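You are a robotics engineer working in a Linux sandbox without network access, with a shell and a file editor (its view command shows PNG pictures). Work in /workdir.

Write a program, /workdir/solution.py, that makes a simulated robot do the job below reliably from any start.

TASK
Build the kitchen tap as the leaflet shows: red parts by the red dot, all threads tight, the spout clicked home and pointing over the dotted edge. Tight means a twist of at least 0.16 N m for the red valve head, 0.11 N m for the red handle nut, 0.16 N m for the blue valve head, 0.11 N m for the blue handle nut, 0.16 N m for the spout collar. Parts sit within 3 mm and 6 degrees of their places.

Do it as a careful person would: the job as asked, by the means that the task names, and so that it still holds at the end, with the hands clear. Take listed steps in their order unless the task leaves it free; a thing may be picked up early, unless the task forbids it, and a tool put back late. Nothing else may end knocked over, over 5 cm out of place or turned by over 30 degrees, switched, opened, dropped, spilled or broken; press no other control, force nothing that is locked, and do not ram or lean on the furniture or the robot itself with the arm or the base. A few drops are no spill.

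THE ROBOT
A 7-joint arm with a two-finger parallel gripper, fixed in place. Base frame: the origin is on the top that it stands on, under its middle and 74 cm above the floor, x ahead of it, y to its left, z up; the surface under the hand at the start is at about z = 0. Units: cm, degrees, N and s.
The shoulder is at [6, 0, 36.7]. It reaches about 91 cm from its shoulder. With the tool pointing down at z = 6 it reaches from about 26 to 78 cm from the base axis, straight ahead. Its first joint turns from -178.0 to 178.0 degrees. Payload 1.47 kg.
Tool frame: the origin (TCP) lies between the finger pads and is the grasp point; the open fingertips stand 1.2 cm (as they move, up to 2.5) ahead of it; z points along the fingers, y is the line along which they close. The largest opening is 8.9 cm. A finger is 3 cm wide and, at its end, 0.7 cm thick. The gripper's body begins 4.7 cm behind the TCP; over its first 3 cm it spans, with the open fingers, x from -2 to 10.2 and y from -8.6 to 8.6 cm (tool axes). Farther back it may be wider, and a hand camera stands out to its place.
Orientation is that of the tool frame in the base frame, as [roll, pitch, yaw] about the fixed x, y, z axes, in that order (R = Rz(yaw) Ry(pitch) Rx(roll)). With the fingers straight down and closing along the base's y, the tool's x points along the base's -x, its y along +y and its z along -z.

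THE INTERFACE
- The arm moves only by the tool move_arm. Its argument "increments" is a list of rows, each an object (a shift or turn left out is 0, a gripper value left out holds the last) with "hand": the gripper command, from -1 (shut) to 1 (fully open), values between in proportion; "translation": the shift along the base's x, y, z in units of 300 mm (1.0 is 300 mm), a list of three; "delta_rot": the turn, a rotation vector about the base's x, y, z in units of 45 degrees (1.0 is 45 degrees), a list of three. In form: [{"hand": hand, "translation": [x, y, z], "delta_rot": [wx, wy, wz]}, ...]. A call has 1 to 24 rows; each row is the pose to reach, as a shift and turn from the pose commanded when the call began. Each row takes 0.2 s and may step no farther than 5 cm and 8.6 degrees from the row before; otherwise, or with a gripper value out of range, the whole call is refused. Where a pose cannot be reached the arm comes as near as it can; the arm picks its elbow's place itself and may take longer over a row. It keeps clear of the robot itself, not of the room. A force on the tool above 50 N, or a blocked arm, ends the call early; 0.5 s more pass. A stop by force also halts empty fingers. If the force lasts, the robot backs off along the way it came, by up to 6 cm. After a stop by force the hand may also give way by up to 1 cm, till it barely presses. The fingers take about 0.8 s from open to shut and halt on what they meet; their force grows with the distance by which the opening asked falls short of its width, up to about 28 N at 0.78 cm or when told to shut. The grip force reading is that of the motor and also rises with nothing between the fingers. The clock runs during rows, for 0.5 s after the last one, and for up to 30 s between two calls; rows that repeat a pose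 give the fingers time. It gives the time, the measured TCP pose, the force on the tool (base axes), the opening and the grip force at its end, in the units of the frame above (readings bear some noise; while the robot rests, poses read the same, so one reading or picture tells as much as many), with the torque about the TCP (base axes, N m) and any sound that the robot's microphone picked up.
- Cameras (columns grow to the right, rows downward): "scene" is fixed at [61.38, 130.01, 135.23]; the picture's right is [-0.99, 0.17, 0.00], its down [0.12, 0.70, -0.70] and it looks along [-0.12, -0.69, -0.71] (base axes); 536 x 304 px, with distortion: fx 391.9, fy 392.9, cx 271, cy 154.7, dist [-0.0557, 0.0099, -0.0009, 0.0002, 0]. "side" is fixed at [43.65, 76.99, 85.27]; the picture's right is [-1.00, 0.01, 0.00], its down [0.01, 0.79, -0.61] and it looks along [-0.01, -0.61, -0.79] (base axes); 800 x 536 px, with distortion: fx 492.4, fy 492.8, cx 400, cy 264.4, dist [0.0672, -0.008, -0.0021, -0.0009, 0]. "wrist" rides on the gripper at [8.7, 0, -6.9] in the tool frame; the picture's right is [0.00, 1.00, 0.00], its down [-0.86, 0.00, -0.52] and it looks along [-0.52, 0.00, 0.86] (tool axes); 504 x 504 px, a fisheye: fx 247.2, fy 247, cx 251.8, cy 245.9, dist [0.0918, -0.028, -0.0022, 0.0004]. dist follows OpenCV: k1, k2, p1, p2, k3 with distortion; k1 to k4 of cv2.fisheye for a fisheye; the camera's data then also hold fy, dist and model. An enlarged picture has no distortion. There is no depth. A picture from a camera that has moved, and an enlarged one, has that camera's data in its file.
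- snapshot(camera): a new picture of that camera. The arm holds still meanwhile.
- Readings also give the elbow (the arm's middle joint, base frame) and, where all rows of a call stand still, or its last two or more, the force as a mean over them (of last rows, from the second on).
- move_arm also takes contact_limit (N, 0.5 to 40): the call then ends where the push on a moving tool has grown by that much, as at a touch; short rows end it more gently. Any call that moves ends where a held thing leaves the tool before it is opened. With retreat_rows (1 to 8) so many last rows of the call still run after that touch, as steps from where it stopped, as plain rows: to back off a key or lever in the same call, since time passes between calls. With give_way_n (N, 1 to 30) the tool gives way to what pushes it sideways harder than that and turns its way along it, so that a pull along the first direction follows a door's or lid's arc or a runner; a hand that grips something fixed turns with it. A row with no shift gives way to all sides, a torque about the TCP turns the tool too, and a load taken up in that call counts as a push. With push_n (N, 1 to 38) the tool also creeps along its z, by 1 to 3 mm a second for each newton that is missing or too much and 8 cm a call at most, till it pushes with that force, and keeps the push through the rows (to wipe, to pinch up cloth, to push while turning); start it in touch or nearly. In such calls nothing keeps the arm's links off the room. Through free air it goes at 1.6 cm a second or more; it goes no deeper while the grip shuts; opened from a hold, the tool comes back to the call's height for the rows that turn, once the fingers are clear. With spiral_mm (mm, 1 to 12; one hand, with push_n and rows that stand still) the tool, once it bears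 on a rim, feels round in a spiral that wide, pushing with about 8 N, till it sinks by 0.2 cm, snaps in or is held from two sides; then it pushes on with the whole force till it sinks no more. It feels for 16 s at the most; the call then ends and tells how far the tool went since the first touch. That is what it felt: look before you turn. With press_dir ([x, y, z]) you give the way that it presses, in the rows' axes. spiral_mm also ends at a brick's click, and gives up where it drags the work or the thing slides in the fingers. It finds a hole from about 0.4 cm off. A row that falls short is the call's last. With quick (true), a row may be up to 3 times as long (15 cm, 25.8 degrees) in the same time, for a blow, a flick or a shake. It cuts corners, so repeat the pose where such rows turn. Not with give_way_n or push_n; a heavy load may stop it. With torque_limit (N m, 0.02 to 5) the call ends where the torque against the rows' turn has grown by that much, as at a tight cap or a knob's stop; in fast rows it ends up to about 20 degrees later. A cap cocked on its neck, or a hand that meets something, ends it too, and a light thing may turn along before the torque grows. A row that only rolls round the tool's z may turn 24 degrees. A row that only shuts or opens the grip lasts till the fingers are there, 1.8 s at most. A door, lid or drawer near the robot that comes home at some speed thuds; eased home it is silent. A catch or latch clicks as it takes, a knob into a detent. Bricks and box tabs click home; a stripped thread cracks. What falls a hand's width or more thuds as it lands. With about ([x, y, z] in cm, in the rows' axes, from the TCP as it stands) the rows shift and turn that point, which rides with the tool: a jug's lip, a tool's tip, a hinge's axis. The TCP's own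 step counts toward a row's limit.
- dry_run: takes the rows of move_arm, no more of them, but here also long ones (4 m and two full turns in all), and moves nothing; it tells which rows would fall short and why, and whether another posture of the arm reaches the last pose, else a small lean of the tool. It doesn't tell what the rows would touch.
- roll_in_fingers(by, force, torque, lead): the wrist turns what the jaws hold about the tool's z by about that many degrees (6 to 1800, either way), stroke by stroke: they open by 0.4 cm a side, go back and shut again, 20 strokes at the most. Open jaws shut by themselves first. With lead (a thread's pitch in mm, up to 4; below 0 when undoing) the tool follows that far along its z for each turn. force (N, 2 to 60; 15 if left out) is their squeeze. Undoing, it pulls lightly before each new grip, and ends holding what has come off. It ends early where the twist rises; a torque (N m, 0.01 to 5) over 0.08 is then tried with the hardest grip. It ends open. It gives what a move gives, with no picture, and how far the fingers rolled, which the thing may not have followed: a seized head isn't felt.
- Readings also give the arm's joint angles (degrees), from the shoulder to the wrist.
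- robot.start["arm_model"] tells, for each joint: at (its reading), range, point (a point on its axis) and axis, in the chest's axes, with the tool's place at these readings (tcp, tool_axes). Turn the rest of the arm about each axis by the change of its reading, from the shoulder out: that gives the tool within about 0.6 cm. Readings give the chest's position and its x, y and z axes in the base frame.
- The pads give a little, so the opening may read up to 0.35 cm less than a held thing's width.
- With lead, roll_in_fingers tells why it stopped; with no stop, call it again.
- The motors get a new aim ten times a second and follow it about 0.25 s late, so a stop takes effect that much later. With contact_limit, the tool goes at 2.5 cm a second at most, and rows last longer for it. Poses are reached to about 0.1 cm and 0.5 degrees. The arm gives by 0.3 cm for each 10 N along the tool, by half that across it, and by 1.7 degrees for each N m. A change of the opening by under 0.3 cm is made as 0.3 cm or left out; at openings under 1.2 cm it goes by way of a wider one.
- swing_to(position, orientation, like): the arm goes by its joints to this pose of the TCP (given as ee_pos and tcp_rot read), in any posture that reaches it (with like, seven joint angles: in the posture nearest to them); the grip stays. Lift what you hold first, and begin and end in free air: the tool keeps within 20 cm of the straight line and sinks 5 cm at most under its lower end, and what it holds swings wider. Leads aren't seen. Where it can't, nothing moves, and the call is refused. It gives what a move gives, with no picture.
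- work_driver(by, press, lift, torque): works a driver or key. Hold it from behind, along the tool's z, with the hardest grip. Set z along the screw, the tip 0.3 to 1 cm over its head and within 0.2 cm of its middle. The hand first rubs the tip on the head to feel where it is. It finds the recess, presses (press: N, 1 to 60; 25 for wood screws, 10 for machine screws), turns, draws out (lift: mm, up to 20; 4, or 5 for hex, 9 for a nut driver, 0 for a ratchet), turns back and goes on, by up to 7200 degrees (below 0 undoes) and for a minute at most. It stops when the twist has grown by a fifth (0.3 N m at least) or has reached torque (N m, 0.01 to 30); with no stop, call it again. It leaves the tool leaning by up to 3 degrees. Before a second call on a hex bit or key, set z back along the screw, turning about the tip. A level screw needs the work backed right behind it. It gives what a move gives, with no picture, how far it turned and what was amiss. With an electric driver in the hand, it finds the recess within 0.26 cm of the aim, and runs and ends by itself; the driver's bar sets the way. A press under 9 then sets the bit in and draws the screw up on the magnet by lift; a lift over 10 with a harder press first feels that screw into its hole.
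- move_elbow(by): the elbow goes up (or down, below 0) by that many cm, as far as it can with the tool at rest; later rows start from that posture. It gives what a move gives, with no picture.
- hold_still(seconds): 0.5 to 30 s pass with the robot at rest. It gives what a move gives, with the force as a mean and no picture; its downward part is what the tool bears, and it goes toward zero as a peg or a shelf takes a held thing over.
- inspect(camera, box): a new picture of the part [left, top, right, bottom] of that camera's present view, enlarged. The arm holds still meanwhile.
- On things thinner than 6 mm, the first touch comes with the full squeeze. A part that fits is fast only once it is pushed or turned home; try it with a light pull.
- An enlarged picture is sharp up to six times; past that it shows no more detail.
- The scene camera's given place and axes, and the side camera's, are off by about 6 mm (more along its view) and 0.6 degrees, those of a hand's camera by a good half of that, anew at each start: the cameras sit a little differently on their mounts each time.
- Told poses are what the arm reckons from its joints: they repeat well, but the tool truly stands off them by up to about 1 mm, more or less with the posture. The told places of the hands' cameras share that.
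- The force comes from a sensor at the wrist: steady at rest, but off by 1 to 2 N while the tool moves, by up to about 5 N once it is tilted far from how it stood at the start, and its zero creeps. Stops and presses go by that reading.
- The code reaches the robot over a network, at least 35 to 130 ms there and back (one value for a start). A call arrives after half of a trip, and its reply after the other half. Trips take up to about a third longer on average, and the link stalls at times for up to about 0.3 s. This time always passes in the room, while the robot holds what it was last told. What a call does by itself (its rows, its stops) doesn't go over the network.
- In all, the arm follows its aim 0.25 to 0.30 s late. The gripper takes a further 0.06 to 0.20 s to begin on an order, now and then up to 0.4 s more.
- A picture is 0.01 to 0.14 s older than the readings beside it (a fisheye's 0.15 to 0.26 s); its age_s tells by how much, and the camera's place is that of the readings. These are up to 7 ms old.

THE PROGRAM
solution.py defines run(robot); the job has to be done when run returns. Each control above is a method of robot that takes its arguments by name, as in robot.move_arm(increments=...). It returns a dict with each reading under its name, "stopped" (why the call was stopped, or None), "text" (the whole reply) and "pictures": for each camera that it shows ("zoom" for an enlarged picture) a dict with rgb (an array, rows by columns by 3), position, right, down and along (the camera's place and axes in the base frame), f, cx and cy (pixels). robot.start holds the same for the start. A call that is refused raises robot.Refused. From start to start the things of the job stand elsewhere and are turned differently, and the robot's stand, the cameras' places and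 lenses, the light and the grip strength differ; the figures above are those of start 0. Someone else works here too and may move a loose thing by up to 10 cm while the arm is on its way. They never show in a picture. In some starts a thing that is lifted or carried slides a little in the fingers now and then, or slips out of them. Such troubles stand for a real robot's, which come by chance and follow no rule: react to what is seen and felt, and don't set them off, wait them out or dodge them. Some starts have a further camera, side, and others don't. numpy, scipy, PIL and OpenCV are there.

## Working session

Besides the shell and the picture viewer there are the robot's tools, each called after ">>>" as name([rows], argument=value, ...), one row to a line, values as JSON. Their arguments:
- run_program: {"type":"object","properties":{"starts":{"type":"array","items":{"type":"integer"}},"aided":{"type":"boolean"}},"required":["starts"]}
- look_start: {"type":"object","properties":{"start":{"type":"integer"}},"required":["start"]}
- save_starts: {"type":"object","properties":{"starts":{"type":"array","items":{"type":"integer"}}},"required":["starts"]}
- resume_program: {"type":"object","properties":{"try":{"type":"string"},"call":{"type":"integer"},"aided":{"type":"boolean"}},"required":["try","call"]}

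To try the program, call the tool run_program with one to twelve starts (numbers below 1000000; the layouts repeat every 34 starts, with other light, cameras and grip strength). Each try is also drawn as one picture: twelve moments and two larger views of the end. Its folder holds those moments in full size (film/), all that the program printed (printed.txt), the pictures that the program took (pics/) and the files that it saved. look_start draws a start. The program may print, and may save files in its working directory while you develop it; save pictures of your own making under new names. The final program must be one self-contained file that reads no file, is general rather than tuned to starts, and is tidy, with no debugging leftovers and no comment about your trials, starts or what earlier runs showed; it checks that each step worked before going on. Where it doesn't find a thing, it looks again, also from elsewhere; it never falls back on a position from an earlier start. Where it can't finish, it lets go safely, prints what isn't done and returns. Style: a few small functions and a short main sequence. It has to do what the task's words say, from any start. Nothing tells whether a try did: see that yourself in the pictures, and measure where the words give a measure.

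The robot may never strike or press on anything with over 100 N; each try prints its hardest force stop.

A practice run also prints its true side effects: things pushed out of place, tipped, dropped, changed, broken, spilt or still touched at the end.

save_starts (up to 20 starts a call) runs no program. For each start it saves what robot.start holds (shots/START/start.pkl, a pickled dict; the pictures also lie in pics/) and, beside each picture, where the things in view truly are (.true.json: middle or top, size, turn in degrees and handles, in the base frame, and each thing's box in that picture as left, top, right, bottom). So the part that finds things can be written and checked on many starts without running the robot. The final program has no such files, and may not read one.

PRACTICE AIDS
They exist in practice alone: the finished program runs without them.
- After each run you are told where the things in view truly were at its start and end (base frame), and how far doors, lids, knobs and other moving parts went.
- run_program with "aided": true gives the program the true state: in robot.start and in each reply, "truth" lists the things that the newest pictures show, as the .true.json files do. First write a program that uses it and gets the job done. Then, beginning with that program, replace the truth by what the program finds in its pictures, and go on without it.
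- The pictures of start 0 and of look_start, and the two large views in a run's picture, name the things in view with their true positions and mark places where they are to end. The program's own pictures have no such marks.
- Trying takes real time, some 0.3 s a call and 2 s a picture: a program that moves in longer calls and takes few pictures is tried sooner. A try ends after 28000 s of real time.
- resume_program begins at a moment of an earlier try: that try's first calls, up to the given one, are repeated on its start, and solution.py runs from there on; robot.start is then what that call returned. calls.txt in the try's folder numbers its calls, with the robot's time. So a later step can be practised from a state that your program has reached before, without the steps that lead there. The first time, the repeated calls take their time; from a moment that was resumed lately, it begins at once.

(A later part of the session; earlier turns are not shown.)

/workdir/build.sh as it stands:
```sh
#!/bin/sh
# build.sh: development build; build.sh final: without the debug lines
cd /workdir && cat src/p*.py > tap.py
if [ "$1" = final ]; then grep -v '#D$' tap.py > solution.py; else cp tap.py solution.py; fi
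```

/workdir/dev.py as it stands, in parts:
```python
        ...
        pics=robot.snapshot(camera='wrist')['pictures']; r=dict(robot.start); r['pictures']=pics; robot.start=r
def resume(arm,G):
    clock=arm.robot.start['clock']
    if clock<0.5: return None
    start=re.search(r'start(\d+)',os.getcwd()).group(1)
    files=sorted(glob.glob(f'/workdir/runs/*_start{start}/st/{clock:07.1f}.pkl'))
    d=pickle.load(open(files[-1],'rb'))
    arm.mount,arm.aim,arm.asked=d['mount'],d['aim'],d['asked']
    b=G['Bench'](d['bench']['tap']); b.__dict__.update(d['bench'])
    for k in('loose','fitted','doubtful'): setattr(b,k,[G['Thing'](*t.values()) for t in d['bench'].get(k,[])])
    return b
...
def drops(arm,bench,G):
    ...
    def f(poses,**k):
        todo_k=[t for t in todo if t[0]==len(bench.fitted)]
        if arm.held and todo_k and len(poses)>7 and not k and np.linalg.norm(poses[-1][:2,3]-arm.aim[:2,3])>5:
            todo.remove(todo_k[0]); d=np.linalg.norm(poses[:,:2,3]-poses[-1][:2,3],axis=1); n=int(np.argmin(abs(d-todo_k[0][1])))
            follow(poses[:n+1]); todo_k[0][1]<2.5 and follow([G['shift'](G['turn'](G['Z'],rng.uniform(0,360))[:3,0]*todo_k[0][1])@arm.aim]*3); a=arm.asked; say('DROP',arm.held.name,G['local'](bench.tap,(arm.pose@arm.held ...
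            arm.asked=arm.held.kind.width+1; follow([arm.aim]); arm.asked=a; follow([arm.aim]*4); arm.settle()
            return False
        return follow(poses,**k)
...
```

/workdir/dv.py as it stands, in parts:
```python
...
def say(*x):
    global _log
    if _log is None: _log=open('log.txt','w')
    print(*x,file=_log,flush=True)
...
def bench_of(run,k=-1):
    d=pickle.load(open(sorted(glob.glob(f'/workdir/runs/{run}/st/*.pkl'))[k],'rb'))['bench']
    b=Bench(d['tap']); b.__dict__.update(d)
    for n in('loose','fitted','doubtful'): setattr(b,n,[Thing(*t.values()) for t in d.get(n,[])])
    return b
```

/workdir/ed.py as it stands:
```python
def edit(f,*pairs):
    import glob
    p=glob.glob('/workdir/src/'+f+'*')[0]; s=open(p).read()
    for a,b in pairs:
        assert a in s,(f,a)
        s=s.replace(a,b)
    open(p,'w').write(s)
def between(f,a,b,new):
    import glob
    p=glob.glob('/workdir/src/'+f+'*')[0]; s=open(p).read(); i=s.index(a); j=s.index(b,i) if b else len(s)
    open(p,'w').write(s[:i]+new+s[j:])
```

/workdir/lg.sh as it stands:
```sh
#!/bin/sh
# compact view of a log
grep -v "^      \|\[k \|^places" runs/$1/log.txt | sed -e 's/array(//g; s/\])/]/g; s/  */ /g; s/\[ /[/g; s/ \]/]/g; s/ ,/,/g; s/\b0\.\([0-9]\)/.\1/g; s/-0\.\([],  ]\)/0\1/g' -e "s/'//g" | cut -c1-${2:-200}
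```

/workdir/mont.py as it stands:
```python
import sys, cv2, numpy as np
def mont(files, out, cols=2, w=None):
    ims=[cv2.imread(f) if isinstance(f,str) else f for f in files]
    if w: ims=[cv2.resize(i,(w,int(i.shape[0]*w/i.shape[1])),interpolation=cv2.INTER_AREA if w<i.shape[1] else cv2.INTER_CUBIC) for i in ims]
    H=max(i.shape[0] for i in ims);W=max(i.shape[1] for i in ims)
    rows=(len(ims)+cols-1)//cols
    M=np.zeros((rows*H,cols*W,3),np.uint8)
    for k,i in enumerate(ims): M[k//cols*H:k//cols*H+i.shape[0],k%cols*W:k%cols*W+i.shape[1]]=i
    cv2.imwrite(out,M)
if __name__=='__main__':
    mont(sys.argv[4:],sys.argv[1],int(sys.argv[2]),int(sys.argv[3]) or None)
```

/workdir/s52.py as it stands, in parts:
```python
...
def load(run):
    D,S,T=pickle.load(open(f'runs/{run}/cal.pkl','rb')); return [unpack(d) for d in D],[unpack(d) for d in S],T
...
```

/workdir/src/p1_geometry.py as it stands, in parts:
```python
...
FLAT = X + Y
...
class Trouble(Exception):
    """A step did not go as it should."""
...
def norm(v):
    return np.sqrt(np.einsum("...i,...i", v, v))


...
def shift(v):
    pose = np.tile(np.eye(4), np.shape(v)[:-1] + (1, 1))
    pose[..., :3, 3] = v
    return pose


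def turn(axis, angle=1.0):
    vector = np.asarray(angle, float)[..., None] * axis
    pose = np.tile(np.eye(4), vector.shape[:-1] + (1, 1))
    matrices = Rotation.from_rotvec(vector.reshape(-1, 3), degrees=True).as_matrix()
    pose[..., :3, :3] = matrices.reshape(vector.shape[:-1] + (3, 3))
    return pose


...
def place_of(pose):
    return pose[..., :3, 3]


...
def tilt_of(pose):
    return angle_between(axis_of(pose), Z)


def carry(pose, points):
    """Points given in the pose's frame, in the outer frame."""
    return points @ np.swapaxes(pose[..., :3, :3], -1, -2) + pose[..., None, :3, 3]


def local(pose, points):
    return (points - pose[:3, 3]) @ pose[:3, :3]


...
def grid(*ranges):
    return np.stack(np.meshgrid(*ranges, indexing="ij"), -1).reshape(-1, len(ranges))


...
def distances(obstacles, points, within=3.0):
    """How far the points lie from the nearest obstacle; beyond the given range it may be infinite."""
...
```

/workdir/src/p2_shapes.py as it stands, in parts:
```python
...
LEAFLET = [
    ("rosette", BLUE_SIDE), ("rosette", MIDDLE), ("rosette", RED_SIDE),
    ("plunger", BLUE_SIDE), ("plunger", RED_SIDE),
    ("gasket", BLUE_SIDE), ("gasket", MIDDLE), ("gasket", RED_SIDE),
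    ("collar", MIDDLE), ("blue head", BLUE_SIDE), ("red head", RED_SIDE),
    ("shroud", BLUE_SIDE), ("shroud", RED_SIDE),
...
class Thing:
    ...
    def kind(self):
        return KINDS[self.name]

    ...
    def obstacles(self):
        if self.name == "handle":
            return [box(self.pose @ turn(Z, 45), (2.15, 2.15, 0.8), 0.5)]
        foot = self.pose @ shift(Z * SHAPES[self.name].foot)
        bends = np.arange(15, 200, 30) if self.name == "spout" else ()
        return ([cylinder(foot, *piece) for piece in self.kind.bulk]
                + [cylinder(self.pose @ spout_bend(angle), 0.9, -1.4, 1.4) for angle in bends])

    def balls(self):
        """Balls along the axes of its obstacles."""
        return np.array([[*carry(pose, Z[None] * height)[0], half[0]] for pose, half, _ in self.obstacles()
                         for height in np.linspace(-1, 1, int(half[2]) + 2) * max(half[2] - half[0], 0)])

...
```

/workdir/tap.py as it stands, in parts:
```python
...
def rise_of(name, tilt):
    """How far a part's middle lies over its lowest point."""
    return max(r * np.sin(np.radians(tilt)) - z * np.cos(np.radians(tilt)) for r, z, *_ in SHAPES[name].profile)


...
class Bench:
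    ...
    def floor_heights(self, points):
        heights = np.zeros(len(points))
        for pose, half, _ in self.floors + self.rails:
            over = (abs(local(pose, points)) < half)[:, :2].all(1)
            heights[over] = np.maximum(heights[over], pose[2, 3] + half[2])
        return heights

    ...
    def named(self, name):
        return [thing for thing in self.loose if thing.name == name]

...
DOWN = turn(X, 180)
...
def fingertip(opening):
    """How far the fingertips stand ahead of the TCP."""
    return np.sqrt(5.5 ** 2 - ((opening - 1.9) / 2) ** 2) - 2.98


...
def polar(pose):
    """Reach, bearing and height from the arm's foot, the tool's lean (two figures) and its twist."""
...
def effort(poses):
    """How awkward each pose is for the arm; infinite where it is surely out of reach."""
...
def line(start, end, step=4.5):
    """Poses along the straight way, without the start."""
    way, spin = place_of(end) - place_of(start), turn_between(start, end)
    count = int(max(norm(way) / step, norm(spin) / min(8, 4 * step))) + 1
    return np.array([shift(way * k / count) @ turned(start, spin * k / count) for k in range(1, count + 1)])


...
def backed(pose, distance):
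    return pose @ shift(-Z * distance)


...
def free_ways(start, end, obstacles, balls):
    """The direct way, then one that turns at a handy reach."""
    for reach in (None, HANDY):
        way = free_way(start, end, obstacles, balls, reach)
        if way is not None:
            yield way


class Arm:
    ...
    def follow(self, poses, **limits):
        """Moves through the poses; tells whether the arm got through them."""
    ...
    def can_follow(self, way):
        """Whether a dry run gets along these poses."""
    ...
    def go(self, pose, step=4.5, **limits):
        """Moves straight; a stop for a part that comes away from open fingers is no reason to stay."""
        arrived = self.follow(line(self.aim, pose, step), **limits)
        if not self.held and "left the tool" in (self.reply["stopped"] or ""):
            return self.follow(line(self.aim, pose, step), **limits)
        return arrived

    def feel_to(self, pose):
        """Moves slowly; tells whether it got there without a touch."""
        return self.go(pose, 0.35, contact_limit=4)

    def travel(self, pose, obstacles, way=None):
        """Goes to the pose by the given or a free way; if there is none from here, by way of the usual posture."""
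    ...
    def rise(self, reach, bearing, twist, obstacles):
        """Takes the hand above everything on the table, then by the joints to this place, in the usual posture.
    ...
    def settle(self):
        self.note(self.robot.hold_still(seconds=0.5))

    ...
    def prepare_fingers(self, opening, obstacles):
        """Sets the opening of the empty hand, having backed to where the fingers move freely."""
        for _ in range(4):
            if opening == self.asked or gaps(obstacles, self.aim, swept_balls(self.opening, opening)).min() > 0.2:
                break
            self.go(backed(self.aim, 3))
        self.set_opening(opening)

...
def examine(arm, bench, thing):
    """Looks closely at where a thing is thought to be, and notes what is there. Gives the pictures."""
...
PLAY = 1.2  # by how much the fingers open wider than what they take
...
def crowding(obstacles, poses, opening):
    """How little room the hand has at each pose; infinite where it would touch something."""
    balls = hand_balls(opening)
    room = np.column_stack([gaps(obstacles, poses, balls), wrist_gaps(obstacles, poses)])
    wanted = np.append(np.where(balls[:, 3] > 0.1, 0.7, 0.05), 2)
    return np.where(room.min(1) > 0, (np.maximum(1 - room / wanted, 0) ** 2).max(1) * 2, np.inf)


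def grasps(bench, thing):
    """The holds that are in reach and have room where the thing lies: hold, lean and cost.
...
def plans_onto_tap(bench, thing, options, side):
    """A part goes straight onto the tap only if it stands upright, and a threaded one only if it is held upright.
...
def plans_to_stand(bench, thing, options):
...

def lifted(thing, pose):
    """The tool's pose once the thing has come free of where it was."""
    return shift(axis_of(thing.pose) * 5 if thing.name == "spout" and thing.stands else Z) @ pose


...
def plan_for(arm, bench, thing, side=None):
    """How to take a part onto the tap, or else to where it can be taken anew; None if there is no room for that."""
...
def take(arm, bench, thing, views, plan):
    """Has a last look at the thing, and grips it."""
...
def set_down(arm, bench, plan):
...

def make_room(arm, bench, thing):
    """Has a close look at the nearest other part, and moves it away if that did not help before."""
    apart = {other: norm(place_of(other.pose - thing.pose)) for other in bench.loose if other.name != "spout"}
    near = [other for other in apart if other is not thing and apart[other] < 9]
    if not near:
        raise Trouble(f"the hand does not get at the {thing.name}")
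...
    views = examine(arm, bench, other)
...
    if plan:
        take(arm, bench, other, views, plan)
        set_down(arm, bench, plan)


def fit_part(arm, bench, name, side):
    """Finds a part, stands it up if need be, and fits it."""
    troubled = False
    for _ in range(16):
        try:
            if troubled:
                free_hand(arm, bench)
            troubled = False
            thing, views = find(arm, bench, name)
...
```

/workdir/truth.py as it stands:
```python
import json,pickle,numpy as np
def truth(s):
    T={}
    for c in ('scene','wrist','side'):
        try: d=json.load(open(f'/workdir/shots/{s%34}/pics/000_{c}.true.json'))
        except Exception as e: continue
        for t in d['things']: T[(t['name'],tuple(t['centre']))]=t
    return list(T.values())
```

```bash
cd /workdir && for d in runs/022_start57 runs/027_start74 runs/028_start105 runs/028_start110 runs/028_start111 runs/028_start118 runs/028_start85 runs/028_start88 runs/029_start119 runs/029_start122 runs/029_start144 runs/020_start54 runs/021_start40; do ./lg.sh $(basename $d) 150 | awk -v d=$(basename $d) '/^ examined/{e=$0} /^ gripped/{g=1} /left the tool|has slipped/{ if(g){print d, "FROM", substr(e,1,50), "|", substr($0,1,30); s=1; g=0} } /^ last look/{ if(s){print "      TO", substr(e,1,75); s=0}}' ; done
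```

```text
022_start57 FROM  examined rosette [4.34 14.88 .57] [(rosette, .57, |  short stopped in row 8: the h
      TO  examined rosette [6.02 11.18 .47] [(rosette, .53, 0, .1), (rosette, .53, 0
022_start57 FROM  examined plunger [34.5 4.64 1.99] [(plunger, .64, |  short stopped in row 7: the h
      TO  examined plunger [25.47 1.41 3.12] [(plunger, .58, 0, .13), (plunger, .58,
022_start57 FROM  examined blue head [20.09 7.99 4.47] [(blue head, |  short stopped in row 8: the h
      TO  examined blue head [14.6 5.18 3.62] [(blue head, .42, 32, .25), (blue head
027_start74 FROM  examined rosette [34.71 -.54 1.69] [(rosette, .72 |  short stopped in row 6: the h
      TO  examined rosette [21.27 -.82 1.82] [(rosette, .64, 0, .1), (rosette, .64, 
027_start74 FROM  examined rosette [40.06 8.23 1.69] [(rosette, .62 |  short stopped in row 4: the h
      TO  examined rosette [40.24 8.43 1.78] [(rosette, .6, 0, .07), (rosette, .6, 0
028_start105 FROM  examined rosette [21.82 -1.87 1.64] [(rosette, .5 |  short stopped in row 6: the h
      TO  examined rosette [23.27 -.79 1.67] [(rosette, .62, 0, .06), (rosette, .62,
028_start110 FROM  examined plunger [27.3 7.46 2.56] [(plunger, .39, |  short stopped in row 6: the h
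      TO  examined plunger [23. 6.8 3.45] [(plunger, .3, 1, .91), (plunger, .3, 1, .
028_start110 FROM  examined gasket [-23.27 -3.66 2.95] [(gasket, .25 |  short stopped in row 4: the h
      TO  examined gasket [23.01 15.6 1.87] [(gasket, .35, 6, 1.76), (gasket, .34, 1
028_start110 FROM  examined gasket [-26.2 -3.63 1.74] [(gasket, .33, |  short stopped in row 1: the h
      TO  examined gasket [-28.32 -4.92 1.67] [(gasket, .27, 14, 1.76), (gasket, .16
028_start110 FROM  examined gasket [-28.32 -4.92 1.67] [(gasket, .27 |  short stopped in row 1: the h
      TO  examined gasket [-27.29 -7.72 1.67] [(gasket, .3, 48, .7), (gasket, .16, 6
028_start111 FROM  examined shroud [-28.22 -.38 4.] [(shroud, .58, 0 |  short stopped in row 6: the h
      TO  examined shroud [-26.81 -1.33 3.94] [(shroud, .63, 0, .02), (shroud, .63, 
028_start118 FROM  examined gasket [20.77 -2.34 1.87] [(gasket, .6,  |  short stopped in row 11: the 
      TO  examined gasket [4.21 -4.28 4.77] [(gasket, .6, 1, .14), (gasket, .6, 1, .
028_start118 FROM  examined gasket [-20.85 -2.52 1.51] [(gasket, .62 |  short stopped in row 6: the h
      TO  examined gasket [4.07 -7.61 .01] [(gasket, .7, 1, .14), (gasket, .7, 1, .1
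028_start85 FROM  examined shroud [-32.39 -2.45 3.83] [(shroud, .62 |  short stopped in row 4: the h
      TO  examined shroud [-32.16 -2.38 3.95] [(shroud, .57, 0, .16), (shroud, .57, 
028_start88 FROM  examined gasket [29.65 15.17 2.2] [(gasket, .66,  |  short stopped in row 1: the h
028_start88 FROM  examined gasket [29.65 15.17 2.2] [(gasket, .66,  |  short stopped in row 3: the h
      TO  examined gasket [22.16 15.13 2.21] [(gasket, .61, 0, .06), (gasket, .61, 0
028_start88 FROM  examined spout [-38.64 8.33 14.88] [(spout, .31,  |  short stopped in row 18: the 
029_start119 FROM  examined gasket [20.77 -2.35 2.1] [(gasket, .67,  |  short stopped in row 8: the h
      TO  examined gasket [11.02 -2.59 5.44] [(gasket, .66, 24, .07), (gasket, .54, 
029_start122 FROM  examined plunger [25.21 7.17 2.98] [(plunger, .65 |  short stopped in row 5: the h
      TO  examined blue head [20.46 7.25 4.48] [(blue head, .48, 0, .07), (red head,
029_start144 FROM  examined shroud [-9.5 -9.09 2.76] [(shroud, .61,  |  short stopped in row 5: the h
      TO  examined shroud [-44.86 12.51 2.72] [(shroud, .58, 0, .04), (shroud, .58, 
020_start54 FROM  examined gasket [29.68 14.96 2.38] [(gasket, .42, |  short stopped in row 18: the 
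      TO  examined gasket [22.26 15.01 2.42] [(gasket, .41, 2, .22), (gasket, .41, 2
021_start40 FROM  examined spout [-4.07 17.75 .18] [(spout, .28, 82 |  short stopped in row 6: the h
      TO  examined spout [-7.51 12.64 .81] [(spout, .34, 82, .43)]
```

```bash
cd /workdir && cat > e1.py <<'E'
from ed import *
edit('p7',("""def lifted(thing, pose):""",'''def leaning_hands(leans, step):
    """Poses of the tool, with these leans to all sides, whose shut fingertips are lowest at the origin."""
    bearing, lean, twist = grid(range(0, 360, step), leans, range(0, 360, step)).T
    hands = (turn(Z, bearing) @ turn(Y, lean) @ turn(Z, twist) @ DOWN)[(lean > 0) | (bearing == 0)]
    tips = carry(hands, grid([-1.5, 1.5], [-0.7, 0.7], [fingertip(0)]))
    lowest = tips[..., 2:] < tips[..., 2:].min(1, keepdims=True) + 0.2
    return shift(-(tips * lowest).sum(1) / lowest.sum(1)) @ hands


def openness(bench, thing, places):
    """From what share of all sides the hand would get at the thing if it lay at each of these places."""
    floors = places * FLAT + np.outer(bench.floor_heights(places) + 1, Z)
    poses = (shift(floors)[:, None] @ leaning_hands((0, 40), 60)).reshape(-1, 4, 4)
    free = np.isfinite(effort(poses))
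    free[free] = np.isfinite(crowding(bench.obstacles(thing), poses[free], thing.kind.width + PLAY))
    return free.reshape(len(places), -1).mean(1)


def drags(bench, thing):
    """Ways to draw a part into the open with the fingertips on its top: the tool's first pose, and the shift."""
    obstacles, (bulk, (radius, _, half), _) = bench.obstacles(thing), thing.obstacles()[0]
    top = place_of(bulk) + Z * (half * abs(bulk[2, 2]) + radius * norm(bulk[2, :2]))
    hands = shift(top) @ leaning_hands((0, 12, 25, 40, 55), 20)
    costs = effort(hands) + (tilt_of(hands @ DOWN) / 30) ** 2
    for distance in (0, 2.5, 5):
        hands, costs = hands[np.isfinite(costs)], costs[np.isfinite(costs)]
        costs += crowding(obstacles, backed(hands, distance), 0) / 2 if len(hands) else 0
    bearing, length = grid(range(0, 360, 15), (2, 4, 7, 10)).T
    shifts, hull = turn(Z, bearing)[:, :3, 0] * length[:, None], thing.hull()[:, :3] + Z * 0.6
    passed = hull + shifts[:, None, None] * np.linspace(0.1, 1, 10)[:, None, None]
    shifts = shifts[(distances(obstacles, passed) >= np.minimum(distances(obstacles, hull), 0.3) - 0.1).all((1, 2))]
    if len(shifts) == 0 or not np.isfinite(costs).any():
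        return
    gains = openness(bench, thing, top + shifts) - openness(bench, thing, top[None]) - norm(shifts) / 300
    for way in shifts[np.argsort(-gains)[:(gains > 0).sum()]]:
        stops = [shift(way * share) @ hands for share in (0.25, 0.5, 0.75, 1)]
        total = costs + sum(effort(stop) + crowding(obstacles, stop, 0) for stop in (*stops, backed(stops[-1], 5))) / 4
        if np.isfinite(total).any():
            yield hands[total.argmin()], way


def lifted(thing, pose):'''))
between('p8','def make_room(arm','def fit_part(arm','''def drag(arm, bench, thing):
    """Draws a part that the fingers cannot get round to where there is more room."""
    arm.prepare_fingers(0, bench.obstacles())
    for pose, aside in itertools.islice(drags(bench, thing), 8):
        ways = free_ways(arm.aim, backed(pose, 5), bench.obstacles(), arm.balls())
        way = next((way for way in ways if arm.can_follow([*way, pose, shift(aside) @ pose])), None)
        if way is not None:
            arm.travel(backed(pose, 5), bench.obstacles(), way)
            arm.feel_to(backed(pose, -1.5))
            say('  drag', thing.name, polar(pose), aside, 'touch', place_of(arm.pose - pose), arm.force)  #D
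            arm.follow(line(shift(-Z * 0.1) @ arm.aim, shift(aside - Z * 0.1) @ arm.aim, 0.35), contact_limit=15)
            say('  dragged', place_of(arm.pose - pose), arm.force, arm.reply['stopped'])  #D
            thing.pose = shift(place_of(arm.pose - pose) * FLAT) @ thing.pose
            bench.strays.add(thing.name)
            return arm.go(backed(arm.aim, 5), 1.5)
    arm.rise(*polar(thing.pose)[:2], 0, bench.obstacles())
    raise Trouble(f"the hand does not get at the {thing.name}")


def make_room(arm, bench, thing):
    """Has a close look at the nearest other part, and moves it away if that did not help before; else drags this one."""
    apart = {other: norm(place_of(other.pose - thing.pose)) for other in bench.loose if other.name != "spout"}
    near = [other for other in apart if other is not thing and apart[other] < 9]
    if thing.name != "spout" and (not near or thing.tries % 3 == 0):
        return drag(arm, bench, thing)
    if not near:
        raise Trouble("the hand does not get at the spout")
    other = min(near, key=lambda other: apart[other] + other.tries)
    views = examine(arm, bench, other)
    plan = plan_for(arm, bench, other) if other in bench.loose and thing.tries > 1 else None
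    if plan:
        take(arm, bench, other, views, plan)
        set_down(arm, bench, plan)


''')
E
./py e1.py && ./build.sh && cat > s61.py <<'E'
"does dragging help where the Monte Carlo found no plan?"
from dv import *
files=sorted(glob.glob(f'/tmp/mc_{sys.argv[1]}_*.pkl')); n=0
for f in files:
    run,k,pose=pickle.load(open(f,'rb')); name,side=LEAFLET[k]; b=bench_of(run,k); b.loose.remove(b.named(name)[0]); t=Thing(name,pose); b.loose.append(t)
    s=f"{run} {name} {tilt_of(pose):.0f} {local(b.tap,place_of(pose)).round(1)} r{polar(pose)[0]:.0f}:"; ok=False
    for _ in range(3):
        T=time.time(); d=next(drags(b,t),None); T=time.time()-T
        if d is None: s+=' none'; break
        p=place_of(t.pose)+d[1]; t.pose=shift(p*FLAT+Z*(b.floor_heights(p[None])[0]+rise_of(name,tilt_of(pose))))@shift(-place_of(t.pose))@t.pose
        s+=f' lean {tilt_of(d[0]@DOWN):.0f} -> {local(b.tap,place_of(t.pose)).round(1)} ({T:.1f}s)'
        G=grasps(b,t); ok=bool(G) and (next(plans_onto_tap(b,t,G,side),None) is not None or next(plans_to_stand(b,t,G),None) is not None)
        if ok: break
    n+=ok; print('OK ' if ok else 'NO ',s,flush=True)
print(n,len(files))
E
(./py s61.py 1 > /tmp/mc1.txt 2>&1 &) ; ./py s61.py 2 > /tmp/mc2.txt 2>&1; sleep 5; cat /tmp/mc1.txt /tmp/mc2.txt
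```

```text
OK  029_start99 red nut 180 [3.2 2.2 5.3] r41: lean 12 -> [8.2 7.1 5.3] (0.3s)
OK  029_start135 handle 0 [-4.  -2.8  5.3] r31: lean 0 -> [ -6.6 -12.5   0.8] (0.3s)
OK  029_start100 gasket 0 [14.3 10.2  0.1] r31: lean 12 -> [12.5 17.   0.1] (0.5s)
OK  029_start144 blue nut 150 [-12.4   8.3   1. ] r20: lean 40 -> [-3.7 13.3  1. ] (0.2s)
OK  029_start144 red nut 90 [-14.7  -7.    1.1] r35: lean 12 -> [-14.7 -14.    1.1] (0.4s)
OK  029_start119 handle 180 [-25.8   5.7   2. ] r23: lean 0 -> [-28.4  -4.    2. ] (0.6s)
OK  029_start92 blue nut 0 [-12.6   8.8   0.8] r19: lean 40 -> [-10.9  15.6   0.8] (0.2s)
OK  029_start144 gasket 0 [4.2 2.  4.6] r33: lean 12 -> [9.2 6.9 4.6] (0.3s)
NO  029_start99 handle 0 [-14.8   1.9   0.8] r32: none
OK  029_start100 rosette 180 [-2.7 10.6  0.6] r19: lean 12 -> [ 2.3 15.6  0.6] (0.4s)
OK  028_start105 handle 180 [-15.2  -1.7   0.8] r30: lean 25 -> [-15.2 -11.7   0.8] (0.2s)
OK  029_start144 blue nut 90 [-23.1  13.9   2.3] r16: lean 25 -> [-25.7   4.2   2.3] (0.5s)
OK  029_start100 rosette 180 [-9.5 11.4  0.6] r17: lean 25 -> [ 0.2 14.   0.6] (0.3s)
NO  028_start112 handle 180 [-22.9   0.2   2. ] r27: lean 0 -> [-27.8  -4.8   2. ] (0.6s) none
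OK  028_start112 blue nut 150 [-31.2  16.1   2.2] r10: lean 40 -> [-28.6   6.4   2.2] (0.3s)
OK  028_start105 plunger 101 [25.6  3.6  1.8] r48: lean 0 -> [32.6  3.6  1.8] (0.7s)
OK  028_start89 red nut 180 [-4.2  1.9  5.3] r25: lean 25 -> [-5.2  5.8  5.3] (0.2s)
OK  029_start119 red nut 150 [-15.   -1.6   1. ] r28: lean 25 -> [-16.8  -8.3   1. ] (0.2s)
OK  029_start144 red nut 0 [5.6 2.2 5.3] r34: lean 25 -> [ 5.7 12.2  0.8] (0.2s)
OK  028_start89 plunger 101 [12.5  9.5  0.6] r28: lean 12 -> [12.5 16.5  0.6] (0.3s)
OK  028_start111 plunger 101 [22.8  8.1  1.8] r44: lean 12 -> [26.3  6.1  1.8] (0.4s)
19 21
OK  029_start135 red nut 180 [5.7 0.7 5.3] r33: lean 40 -> [5.7 4.7 5.3] (0.2s)
OK  029_start100 rosette 180 [ 0.6 10.7  0.6] r21: lean 12 -> [ 2.6 14.1  0.6] (0.3s)
OK  028_start111 handle 0 [-15.3  10.6   0.8] r17: lean 25 -> [-12.4  13.4   0.8] (0.3s)
OK  029_start92 collar 90 [-15.1   9.3   1.8] r19: lean 25 -> [-13.1  12.8   1.8] (0.3s)
NO  028_start105 handle 180 [0.2 0.4 5.3] r32: none
OK  029_start92 blue nut 180 [-14.8  10.8   0.8] r17: lean 25 -> [-9.8 15.8  0.8] (0.2s)
OK  028_start111 blue nut 150 [-6.9  8.6  1. ] r21: lean 12 -> [-1.9 13.5  1. ] (0.2s)
OK  028_start112 red nut 90 [5.7 3.  5.6] r43: lean 12 -> [11.8  6.5  5.6] (0.3s)
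OK  029_start144 shroud 92 [-10.2  -8.9   2. ] r37: lean 0 -> [-15.1 -13.8   2. ] (0.6s)
OK  029_start119 blue nut 180 [-3.5  1.   5.3] r28: lean 12 -> [0.  7.1 5.3] (0.3s)
OK  029_start92 collar 90 [-37.7   5.9   3. ] r31: lean 55 -> [-42.6  10.8   3. ] (0.4s)
NO  029_start99 rosette 180 [12.4 15.4  0.6] r40: lean 0 -> [11.4 19.2  0.6] (0.7s) lean 0 -> [12.8 20.6  0.6] (0.7s) none
OK  029_start92 handle 180 [-23.5  12.5   2. ] r17: lean 12 -> [-20.9   2.8   2. ] (0.3s)
OK  028_start112 handle 180 [-2.2  5.2  5.3] r35: lean 0 -> [-2.8  7.1  5.3] (0.7s)
OK  029_start144 handle 0 [-10.    5.    5.3] r24: lean 12 -> [-13.4   7.    5.3] (0.4s)
OK  028_start112 handle 0 [ 4.6 -2.   5.3] r45: lean 0 -> [ -0.3 -10.7   0.8] (0.2s)
OK  029_start100 handle 180 [4.8 2.1 5.3] r30: lean 0 -> [5.9 6.  5.3] (0.2s)
OK  029_start135 handle 180 [-6.5  4.6  5.3] r23: lean 0 -> [-5.1  6.1  5.3] (0.3s)
OK  029_start92 handle 0 [3.4 2.6 5.3] r32: lean 12 -> [3.3 6.6 5.3] (0.3s)
OK  029_start144 handle 180 [3.3 2.6 5.3] r32: lean 12 -> [3.3 6.6 5.3] (0.5s)
OK  028_start89 gasket 0 [12.9 21.6  0.1] r23: lean 25 -> [22.5 24.1  0.1] (0.3s)
NO  028_start105 handle 180 [-0.1 -0.1  5.3] r32: none
NO  029_start100 handle 180 [-14.    8.7   0.8] r19: none
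NO  029_start99 rosette 180 [10.4 12.   0.6] r40: lean 0 -> [12.2 18.8  0.6] (0.5s) lean 0 -> [13.2 20.5  0.6] (0.6s) none
OK  028_start111 red nut 90 [-6.4 -3.5  5.6] r33: lean 12 -> [ -6.4 -13.5   1.1] (0.3s)
OK  028_start111 plunger 101 [35.2  3.6  1.8] r57: lean 0 -> [33.4 10.4  1.8] (0.6s)
OK  029_start135 gasket 0 [-4.4 -2.3  4.6] r30: lean 12 -> [-4.4 -4.3  4.6] (0.3s)
OK  029_start100 blue nut 90 [-7.7 -7.3  1.1] r35: lean 12 -> [-14.7 -14.4   1.1] (0.3s)
23 28
```

```bash
cd /workdir && cat > calls.sh <<'E'
#!/bin/sh
grep "^==" runs/$1/log.txt | while read a b c d e f g h; do line="$b $c $d $e $f"; t=$(echo "$a $b $c $d $e $f $g" | sed 's/.*clock \([0-9.]*\).*/\1/'); echo "$(echo $line | sed 's/clock.*//') t=$t call=$(awk -v t=$t '$2<=t+0.001{n=$1} END{print n}' runs/$1/calls.txt)"; done
E
chmod +x calls.sh; ./calls.sh 029_start92 | tail -8; ./calls.sh 029_start144 | tail -8; cat > e1.py <<'E'
s=open('dev.py').read()
s=s.replace("todo_k[0][1]<2.5 and follow([G['shift'](G['turn'](G['Z'],rng.uniform(0,360))[:3,0]*todo_k[0][1])@arm.aim]*3);",
"todo_k[0][1]<2.5 and follow(G['line'](arm.aim,G['shift']((G['carry'](bench.tap,np.array([todo_k[0][2:]+[0.]]))[0]-(arm.aim@arm.held.pose)[:3,3])*[1,1,0] if len(todo_k[0])>2 else G['turn'](G['Z'],rng.uniform(0,360))[:3,0]*todo_k[0][1])@arm.aim)); len(todo_k[0])>2 and arm.settle();")
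open('dev.py','w').write(s)
E
./py e1.py; echo '{"drop92":[[13,0,-15.3,0],[14,0,4.5,3.2],[15,0,-4.5,1.5],[16,0,5,-3]],"drop144":[[13,0,-10,5.5],[15,0,-14,9],[16,0,4.5,1]]}' > skip.json; echo "1500 14" > limit.txt
```

```text
shroud 1  t=1292.6 call=917
handle -1  t=1374.2 call=997
handle 1  t=1463.5 call=1079
blue nut -1  t=1580.7 call=1208
red nut 1  t=1833.0 call=1296
spout 0  t=2044.2 call=1350
aim  t=2116.8 call=1423
end  t=2125.3 call=1431
shroud 1  t=1530.0 call=1198
handle -1  t=1683.9 call=1328
handle 1  t=1745.9 call=1387
blue nut -1  t=1807.3 call=1444
red nut 1  t=2038.4 call=1526
spout 0  t=2242.2 call=1578
aim  t=2317.3 call=1653
end  t=2326.1 call=1661
```

>>> resume_program(try="029_start92", call=997)

```text
start 92: the program ran to its end; ended at 1374 s after 1 calls; force stops 0; side effects: none; picture: runs/030_start92/film.png
truly, at the start (base frame, cm): chrome rosette middle [48.0, 35.7, 0.6], turned 64.0 degrees; fibre gasket middle [52.5, 28.4, 2.2], turned -135.0 degrees; chrome rosette middle [64.3, 14.0, 1.8], turned 130.0 degrees; fibre gasket middle [47.2, 23.1, 2.2], turned -135.0 degrees; chrome rosette middle [26.6, 8.8, 0.6], turned 173.0 degrees; fibre gasket middle [41.9, 17.8, 2.2], turned -135.0 degrees; valve plunger middle [55.6, 16.7, 3.1], turned 76.0 degrees; chrome shroud middle [29.4, -29.1, 2.8], turned -99.0 degrees; cross handle middle [16.8, -18.5, 2.0], turned -135.0 degrees; valve plunger middle [53.9, 21.8, 3.1], turned -44.0 degrees; chrome shroud middle [16.6, -34.9, 4.0], turned 169.0 degrees; cross handle middle [10.5, -24.9, 2.0], turned -135.0 degrees; red valve head middle [62.6, 32.8, 1.3], turned 122.0 degrees; red handle nut middle [23.9, -3.4, 0.8], turned 28.0 degrees; blue valve head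 middle [46.9, 15.2, 2.3], turned 151.0 degrees; blue handle nut middle [6.4, -18.0, 2.0], turned -135.0 degrees
truly, at the end (base frame, cm): chrome rosette middle [43.3, -2.2, 5.3], turned 63.0 degrees; fibre gasket middle [37.0, -8.7, 7.2], turned 164.0 degrees; chrome rosette middle [30.5, -15.0, 5.3], turned 85.0 degrees; fibre gasket middle [43.3, -2.3, 7.3], turned -165.0 degrees; chrome rosette middle [37.0, -8.6, 5.3], turned 128.0 degrees; fibre gasket middle [30.6, -15.0, 7.3], turned 179.0 degrees; valve plunger middle [30.5, -15.0, 7.8], turned 31.0 degrees; chrome shroud middle [30.5, -15.0, 8.6], turned -84.0 degrees; cross handle middle [16.8, -18.5, 2.0], turned -135.0 degrees; valve plunger middle [43.3, -2.3, 7.8], turned -74.0 degrees; chrome shroud middle [43.3, -2.3, 8.6], turned -74.0 degrees; cross handle middle [10.5, -24.9, 2.0], turned -135.0 degrees; red valve head middle [43.3, -2.3, 10.7], turned -179.0 degrees; red handle nut middle [23.9, -3.4, 0.8], turned 28.0 degrees; blue valve head middle [30.5, -15.0, 10.7], turned 155.0 degrees; blue handle nut middle [6.4, -18.0, 2.0], turned -135.0 degrees
dev limit
```

```bash
cd /workdir; cat runs/030_start92/log.txt; cat limit.txt; ps aux --sort=-%cpu | head -5 | cut -c1-200
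```

```text
== handle -1 clock 1374.2 real 1692
1500 14
USER       PID %CPU %MEM    VSZ   RSS TTY      STAT START   TIME COMMAND
root      9772  0.8  0.0      0     0 ?        I    Dec26   3:30 [kdamond.0]
root         1  0.8  0.3  67524 14860 ?        S<Ll Dec26   8:15 /process_api --firecracker-init --addr 0.0.0.0:2024 --max-ws-buffer-size 32768 --block-local-connections --log-vsock-port 5002 --contro
root        43  0.0  0.0      0     0 ?        SN   Dec26   0:20 [khugepaged]
```

```bash
cd /workdir && sed -i 's/^def resume(arm,G):/def resume(arm,G):\n    import dbg,time; dbg.T0=time.time(); dbg.troubles[0]=0/' dev.py && echo "900 14" > limit.txt && head -12 dev.py
```

```text
"resuming a development run from a saved state"
import os,glob,pickle,re,numpy as np
def add_picture(robot):
    if robot.start['clock']>0.5:
        pics=robot.snapshot(camera='wrist')['pictures']; r=dict(robot.start); r['pictures']=pics; robot.start=r
def resume(arm,G):
    import dbg,time; dbg.T0=time.time(); dbg.troubles[0]=0
    clock=arm.robot.start['clock']
    if clock<0.5: return None
    start=re.search(r'start(\d+)',os.getcwd()).group(1)
    files=sorted(glob.glob(f'/workdir/runs/*_start{start}/st/{clock:07.1f}.pkl'))
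    d=pickle.load(open(files[-1],'rb'))
```

>>> resume_program(try="029_start92", call=997)

```text
start 92: the program ran to its end; ended at 1938 s after 565 calls; force stops 0; side effects: none; picture: runs/031_start92/film.png
truly, at the start (base frame, cm): chrome rosette middle [48.0, 35.7, 0.6], turned 64.0 degrees; fibre gasket middle [52.5, 28.4, 2.2], turned -135.0 degrees; chrome rosette middle [64.3, 14.0, 1.8], turned 130.0 degrees; fibre gasket middle [47.2, 23.1, 2.2], turned -135.0 degrees; chrome rosette middle [26.6, 8.8, 0.6], turned 173.0 degrees; fibre gasket middle [41.9, 17.8, 2.2], turned -135.0 degrees; valve plunger middle [55.6, 16.7, 3.1], turned 76.0 degrees; chrome shroud middle [29.4, -29.1, 2.8], turned -99.0 degrees; cross handle middle [16.8, -18.5, 2.0], turned -135.0 degrees; valve plunger middle [53.9, 21.8, 3.1], turned -44.0 degrees; chrome shroud middle [16.6, -34.9, 4.0], turned 169.0 degrees; cross handle middle [10.5, -24.9, 2.0], turned -135.0 degrees; red valve head middle [62.6, 32.8, 1.3], turned 122.0 degrees; red handle nut middle [23.9, -3.4, 0.8], turned 28.0 degrees; blue valve head middle [46.9, 15.2, 2.3], turned 151.0 degrees; blue handle nut middle [6.4, -18.0, 2.0], turned -135.0 degrees
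truly, at the end (base frame, cm): chrome rosette middle [46.1, 0.8, 5.3], turned 64.0 degrees; chrome rosette middle [33.6, -12.3, 5.3], turned 86.0 degrees; chrome rosette middle [39.9, -5.8, 5.3], turned 130.0 degrees; chrome shroud middle [33.6, -12.3, 8.6], turned -85.0 degrees; cross handle middle [46.0, 0.7, 12.3], turned -134.0 degrees; chrome shroud middle [46.1, 0.7, 8.6], turned -74.0 degrees; cross handle middle [33.7, -12.4, 12.3], turned -75.0 degrees; red valve head middle [46.0, 0.7, 10.7], turned -177.0 degrees; red handle nut middle [23.9, -3.4, 0.8], turned 28.0 degrees; blue valve head middle [33.6, -12.3, 10.7], turned 156.0 degrees; blue handle nut middle [21.6, -11.8, 1.1], turned 153.0 degrees; spout collar middle [39.8, -5.8, 8.3], turned 157.0 degrees; swan neck spout middle [7.1, -33.1, 10.9], turned -135.0 degrees; tap deck middle [39.0, -5.0, 4.1], turned -134.0 degrees; handle parts board middle [11.2, -24.9, 2.4], turned -135.0 degrees; valve parts board middle [53.6, 17.7, 1.0], turned -134.0 degrees
Trying again: the fingers did not close on the handle
Trying again: the arm did not get there
The handle has slipped out
Trying again: the arm did not get there
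The handle has slipped out
Trying again: the arm did not get there
The blue nut has slipped out
dev limit
```

```bash
cd /workdir; ./lg.sh 031_start92 230
```

```text
== handle -1 clock 1374.2 real 0
 examined handle [-21.21 7.07 1.96] [(handle, .58, 2, .03), (handle, .58, 2, .03), (blue nut, .09, 173, .33), (red nut, .09, 173, .33)]
 bedded 2.33 [.02 .03 0] .58 .55
 last look [16.77 -18.48 2.] moved [-.01 .02 .03] .62 .63 hold [0. 0 1.83] tool [21.41 -59.78 3.83 .09 .45 -30.46] True
 gripped .0 23.1 off [-.01 -.01 -.04] F [-1.1 .5 1.]
TROUBLE the fingers did not close on the handle [-59.8, 15.2, -.1, 175.5, -.2, -10.4, 30.5]
 swing from [-89.7 -21.1 25.9 127. 9.3 72.6 22.1] to [-79.92 -31. 0. 136.28 0. 74.72 0.] room 7.82 7.82
 hop refused 70 [-79.92 -31. 0. 136.28 0. 74.72 0.]
 hop refused 12.95 [-79.92 -31. 0. 136.28 0. 74.72 0.]
 hop refused 6.47 [-82.36 -28.52 6.47 133.96 2.33 74.19 5.53]
 hop refused 70 [-74.5 -19. 0. 127.23 0. 71.77 0.]
 hop refused 70 [-79.92 -19. 0. 127.23 0. 71.77 0.]
 hop refused 11.81 [-68.11 -30.75 -.85 135.17 .05 74.93 7.55]
 hop refused 5.9 [-62.2 -36.62 -1.27 139.13 .08 76.52 11.32]
 dry [-56.3, -42.5, -1.7, 143.1, .2, 78.1, 15.1] [25. -71. 12. 0 0 0.] row 1, 2, 3, 4, 5, 6, 7, 8, 9 (row 1: the arm would meet the robots body; short by 1.6 cm and .0 degrees; another posture of the arm reaches the las
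 examined handle [-30.24 6.98 1.94] [(handle, .43, 1, .2), (handle, .42, 1, .19), (blue nut, .08, 174, .25), (red nut, .08, 174, .25)]
 bedded 1.53 [0. -.02 .01] .43 .4
 last look [10.41 -24.79 1.9] moved [.01 0. -.02] .63 .62 hold [0. 0. 1.83] tool [25.19 -79.87 3.73 -.48 .05 79.74] True
 gripped 4.43 27.8 off [-.02 .05 .01] F [-.8 .3 1.]
DROP handle [-15.32 .03 15.96]
TROUBLE the arm did not get there [-38.0, -22.2, -7.1, 166.6, -5.0, 35.1, -40.2]
 swing from [-36.7 -19.2 -6.4 127.5 -2.4 71.4 -41.7] to [-140. -31. 0. 136.28 0. 74.72 -25.] room 1.71 1.71
 hop refused 70 [-106.7 -27.2 -2.06 133.45 -.77 73.65 -30.38]
 hop refused 35.0 [-71.7 -23.2 -4.23 130.47 -1.59 72.53 -36.04]
 hop refused 17.5 [-54.2 -21.2 -5.32 128.99 -1.99 71.96 -38.87]
 hop refused 8.75 [-45.45 -20.2 -5.86 128.24 -2.2 71.68 -40.29]
 hop refused 4.38 [-41.08 -19.7 -6.13 127.87 -2.3 71.54 -40.99]
 swing from [-36.7 -19.2 -6.4 127.5 -2.4 71.4 -41.7] to [-36.7 -19. 0. 127.23 0. 71.77 0.] room 1.71 1.71
 hop refused 70 [-93.3 -28.32 .68 133.5 1.08 74.38 5.04]
 hop refused 35.0 [-58.3 -35.31 1.19 138.2 1.89 76.34 8.82]
 hop refused 17.5 [-40.8 -38.81 1.45 140.55 2.3 77.32 10.71]
 hop refused 8.75 [-32.05 -40.55 1.57 141.73 2.5 77.81 11.66]
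 hop refused 4.38 [-32.05 -40.55 1.57 141.73 2.5 77.81 11.66]
 hop refused 70 [-86.8 -37.62 5.69 140.63 4.8 75.74 -8.06]
 hop refused 35.0 [-51.8 -44.66 11.75 145.27 9.9 76.82 9.97]
 hop refused 17.5 [-51.8 -44.66 11.75 145.27 9.9 76.82 9.97]
 hop refused 8.75 [-43.05 -46.42 13.26 146.42 11.17 77.09 14.48]
 hop refused 4.38 [-38.67 -47.3 14.02 147. 11.81 77.22 16.73]
 swing from [-21.6 -37.1 31.8 145.4 18.5 67.8 36.7] to [-21.6 -19. 0. 127.23 0. 71.77 0.] room 11.85 25.16
 hop refused 70 [-75.7 -28.11 -.04 133.43 .54 74.14 5.29]
 hop refused 35.0 [-40.7 -35.35 -.07 138.37 .97 76.02 9.49]
 hop refused 17.5 [-40.7 -35.35 -.07 138.37 .97 76.02 9.49]
 hop refused 8.75 [-31.95 -37.17 -.08 139.6 1.08 76.49 10.55]
 hop refused 4.38 [-31.95 -37.17 -.08 139.6 1.08 76.49 10.55]
 hop refused 70 [-78.15 -31. 0. 136.28 0. 74.72 -25.]
 hop refused 30.17 [-47.97 -40.95 7.1 142.69 6.05 76.56 .4]
 hop refused 15.09 [-32.89 -45.92 10.65 145.89 9.07 77.48 13.1]
 hop refused 7.54 [-32.89 -45.92 10.65 145.89 9.07 77.48 13.1]
 swing from [-13.1 -39.9 30. 146.7 18.2 69.2 37.2] to [-13.1 -19. 0. 127.23 0. 71.77 0.] room 16.97 25.41
 hop refused 70 [-78.15 -19. 0. 127.23 0. 71.77 0.]
 swing from [15.6 -71.5 .9 156.7 1.7 93.1 10.7] to [14.62 -31. 0. 136.28 0. 74.72 -25.] room 2.21 2.21
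 swing from [50. -71.1 1.7 156.6 2.3 93.3 9.7] to [27.3 25. 0. 75.1 0. 79.9 -25.] room -10.0 -10.0
 swing from [32.1 -47.4 2.1 142.8 3.5 83.4 -23.8] to [38.88 25. 0. 75.1 0. 79.9 -25.] room -4.17 -4.17
 examined handle [-17.27 -3.36 2.04] [(handle, .5, 0, .09), (handle, .5, 0, .09), (blue nut, .04, 171, 1.81), (red nut, .04, 171, 1.81)]
 bedded .8 [-.01 -.01 .01] .5 .5
 last look [26.93 -23.17 1.95] moved [-.01 .03 -.02] .52 .52 hold [0. 0 1.83] tool [31.22 -47.93 3.77 .3 -.09 -86.31] True
 gripped 4.5 28.2 off [-.07 .02 .07] F [-.5 .5 1.6]
 in hand ([-.01, -.01, -.04], [0., 0., 0.], .57) ([-.05, -.01, 0], [0., 0, 0.], .56) 
 peck [0. 0.] height 11.47 off [.02 0.] F [-1.8 .9 7.4]
 felt handle 11.53 off [-.05 0.] open 1.27
== handle 1 clock 1610.1 real 395
 swing from [7.4 -23.3 -33.2 127.1 -13. 73. -19.3] to [-68.63 -31. 0. 136.28 0. 74.72 0.] room 5.08 5.08
 hop refused 70 [-62.6 -30.39 -2.63 135.55 -1.03 74.59 -1.53]
 hop refused 35.0 [-27.6 -26.84 -17.92 131.32 -7.02 73.79 -10.41]
 hop refused 17.5 [-10.1 -25.07 -25.56 129.21 -10.01 73.4 -14.86]
 hop refused 8.75 [-1.35 -24.19 -29.38 128.16 -11.5 73.2 -17.08]
 hop refused 4.38 [3.03 -23.74 -31.29 127.63 -12.25 73.1 -18.19]
 swing from [7.4 -23.3 -33.2 127.1 -13. 73. -19.3] to [7.4 -19. 0. 127.23 0. 71.77 0.] room 5.08 5.08
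 hop refused 70 [-47.3 -24.42 .09 130.89 .33 73.29 3.18]
 hop refused 35.0 [-47.3 -24.42 .09 130.89 .33 73.29 3.18]
 hop refused 17.5 [-47.3 -24.42 .09 130.89 .33 73.29 3.18]
 hop refused 8.75 [-47.3 -24.42 .09 130.89 .33 73.29 3.18]
 hop refused 4.38 [-42.92 -25.53 .11 131.64 .39 73.61 3.83]
 examined handle [-27.77 .2 2.02] [(handle, .51, 1, .09), (handle, .51, 1, .09)]
 bedded 1.54 [.03 0. .03] .51 .49
 last look [17.08 -28.06 1.99] moved [.05 -.06 .01] .66 .66 hold [0. 0 1.83] tool [30.17 -68.45 3.82 .15 .23 -19.09] True
 gripped 4.43 27.8 off [.03 -.02 .02] F [-.4 .6 1.]
DROP handle [4.53 3.14 16.05]
TROUBLE the arm did not get there [-9.2, -12.9, 3.7, 158.5, 1.6, 34.3, -6.8]
 examined handle [2.71 5.09 5.48] [(handle, .4, 4, .05), (handle, .42, 1, .11), (blue nut, .13, 167, .42), (red nut, .13, 167, .42)]
 bedded 1.06 [0. 0. -.03] .42 .42
 last look [35.14 -2.92 5.33] moved [-.01 .07 -.08] .51 .51 hold [.76 -.76 1.85] tool [29.42 -7.81 7.18 17.72 2.52 97.91] True
 gripped 4.5 27.2 off [0 0. .02] F [-.7 .8 9.2]
 in hand ([.01, -.06, .14], [0., 0, -1.], .61) ([-.04, -.06, .19], [0., -1., -1.], .63) 
 peck [0. 0.] height 11.44 off [-.03 -.01] F [-1. 1.7 .4]
 felt handle 11.54 off [.1 .02] open 1.33
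== blue nut -1 clock 1791.3 real 688
 examined blue nut [-28.14 14.83 2.21] [(blue nut, .34, 13, .18), (blue nut, .35, 27, .1)]
 bedded 27.14 [-.05 -.01 -.12] .35 .35
 last look [6.4 -17.98 2.05] moved [.01 0 .04] .3 .35 hold [-.31 -.53 2.18] tool [17.39 -89.17 4.23 -3.08 13.81 12.74] False
 gripped 2.29 27.8 off [-.07 0 0.] F [-1.2 .7 .9]
DROP blue nut [-4.47 2.4 13.64]
TROUBLE the arm did not get there [-57.8, -10.7, 33.9, 157.2, 19.8, 46.8, 19.3]
 swing from [-60. -23. 31.7 127.2 12.4 72.8 26.] to [-126.22 -31. 0. 136.28 0. 74.72 0.] room 10.46 12.19
 hop refused 70 [-79.32 -18.95 0. 127.19 0. 71.76 0.]
 hop refused 10.69 [-90.01 -26.67 .75 131.79 1.35 74.28 3.05]
 hop refused 5.35 [-95.35 -30.54 1.12 134.1 2.03 75.54 4.57]
 hop refused 70 [-79.32 -19. 0. 127.23 0. 71.77 0.]
 hop refused 11.8 [-83.96 -30.8 1.35 135.17 1.65 74.98 5.95]
 hop refused 5.9 [-86.28 -36.7 2.03 139.13 2.47 76.59 8.93]
 hop refused 70 [-53.55 -31. 0. 136.28 0. 74.72 0.]
 hop refused 17.58 [-71.12 -36.8 1.45 139.69 1.65 76.46 6.]
 hop refused 8.79 [-79.91 -39.7 2.17 141.39 2.47 77.33 9.]
 hop refused 4.39 [-84.31 -41.15 2.54 142.25 2.89 77.77 10.5]
 hop refused 70 [-88.7 -19. 0. 127.23 0. 71.77 0.]
 hop refused 6.0 [-88.7 -19. 0. 127.23 1.65 74.98 6.]
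 hop refused 70 [-88.7 -31. 0. 136.28 0. 74.72 0.]
 hop refused 10.55 [-88.7 -31. 0. 136.28 5.75 77.61 10.55]
 hop refused 5.28 [-88.7 -31. 0. 136.28 8.62 79.06 15.83]
 hop refused 70 [-83.72 -19. 0. 127.23 0. 71.77 0.]
 hop refused 16.3 [-83.72 -19. 0. 127.23 0. 71.77 0.]
 hop refused 8.15 [-83.72 -19. 0. 127.23 0. 71.77 0.]
 hop refused 4.08 [-83.72 -19. 0. 127.23 2.46 72.26 4.08]
 hop refused 70 [-83.72 -31. 0. 136.28 0. 74.72 0.]
 hop refused 9.65 [-83.72 -31. 0. 136.28 3.45 74.81 9.65]
 hop refused 4.83 [-83.72 -31. 0. 136.28 5.18 74.86 14.48]
 hop refused 70 [-43.72 -19. 0. 127.23 0. 71.77 0.]
 hop refused 15.05 [-43.72 -19. 0. 127.23 0. 71.77 0.]
 hop refused 7.53 [-43.72 -19. 0. 127.23 0. 71.77 0.]
 hop refused 70 [-43.72 -31. 0. 136.28 0. 74.72 0.]
 hop refused 9.8 [-43.72 -31. 0. 136.28 1.75 74.86 9.8]
 hop refused 4.9 [-43.72 -31. 0. 136.28 2.62 74.93 14.7]
 hop refused 70 [-53.55 -19. 0. 127.23 0. 71.77 0.]
 hop refused 27.43 [-80.97 -30.85 .3 135.22 .8 74.93 6.95]
 hop refused 13.71 [-94.69 -36.77 .45 139.21 1.2 76.52 10.43]
 hop refused 6.86 [-87.83 -33.81 .38 137.21 1. 75.73 8.69]
 examined blue nut [-12.96 8.49 1.1] [(blue nut, .09, 177, .34), (blue nut, .35, 88, .09), (red nut, .09, 177, .34)]
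```

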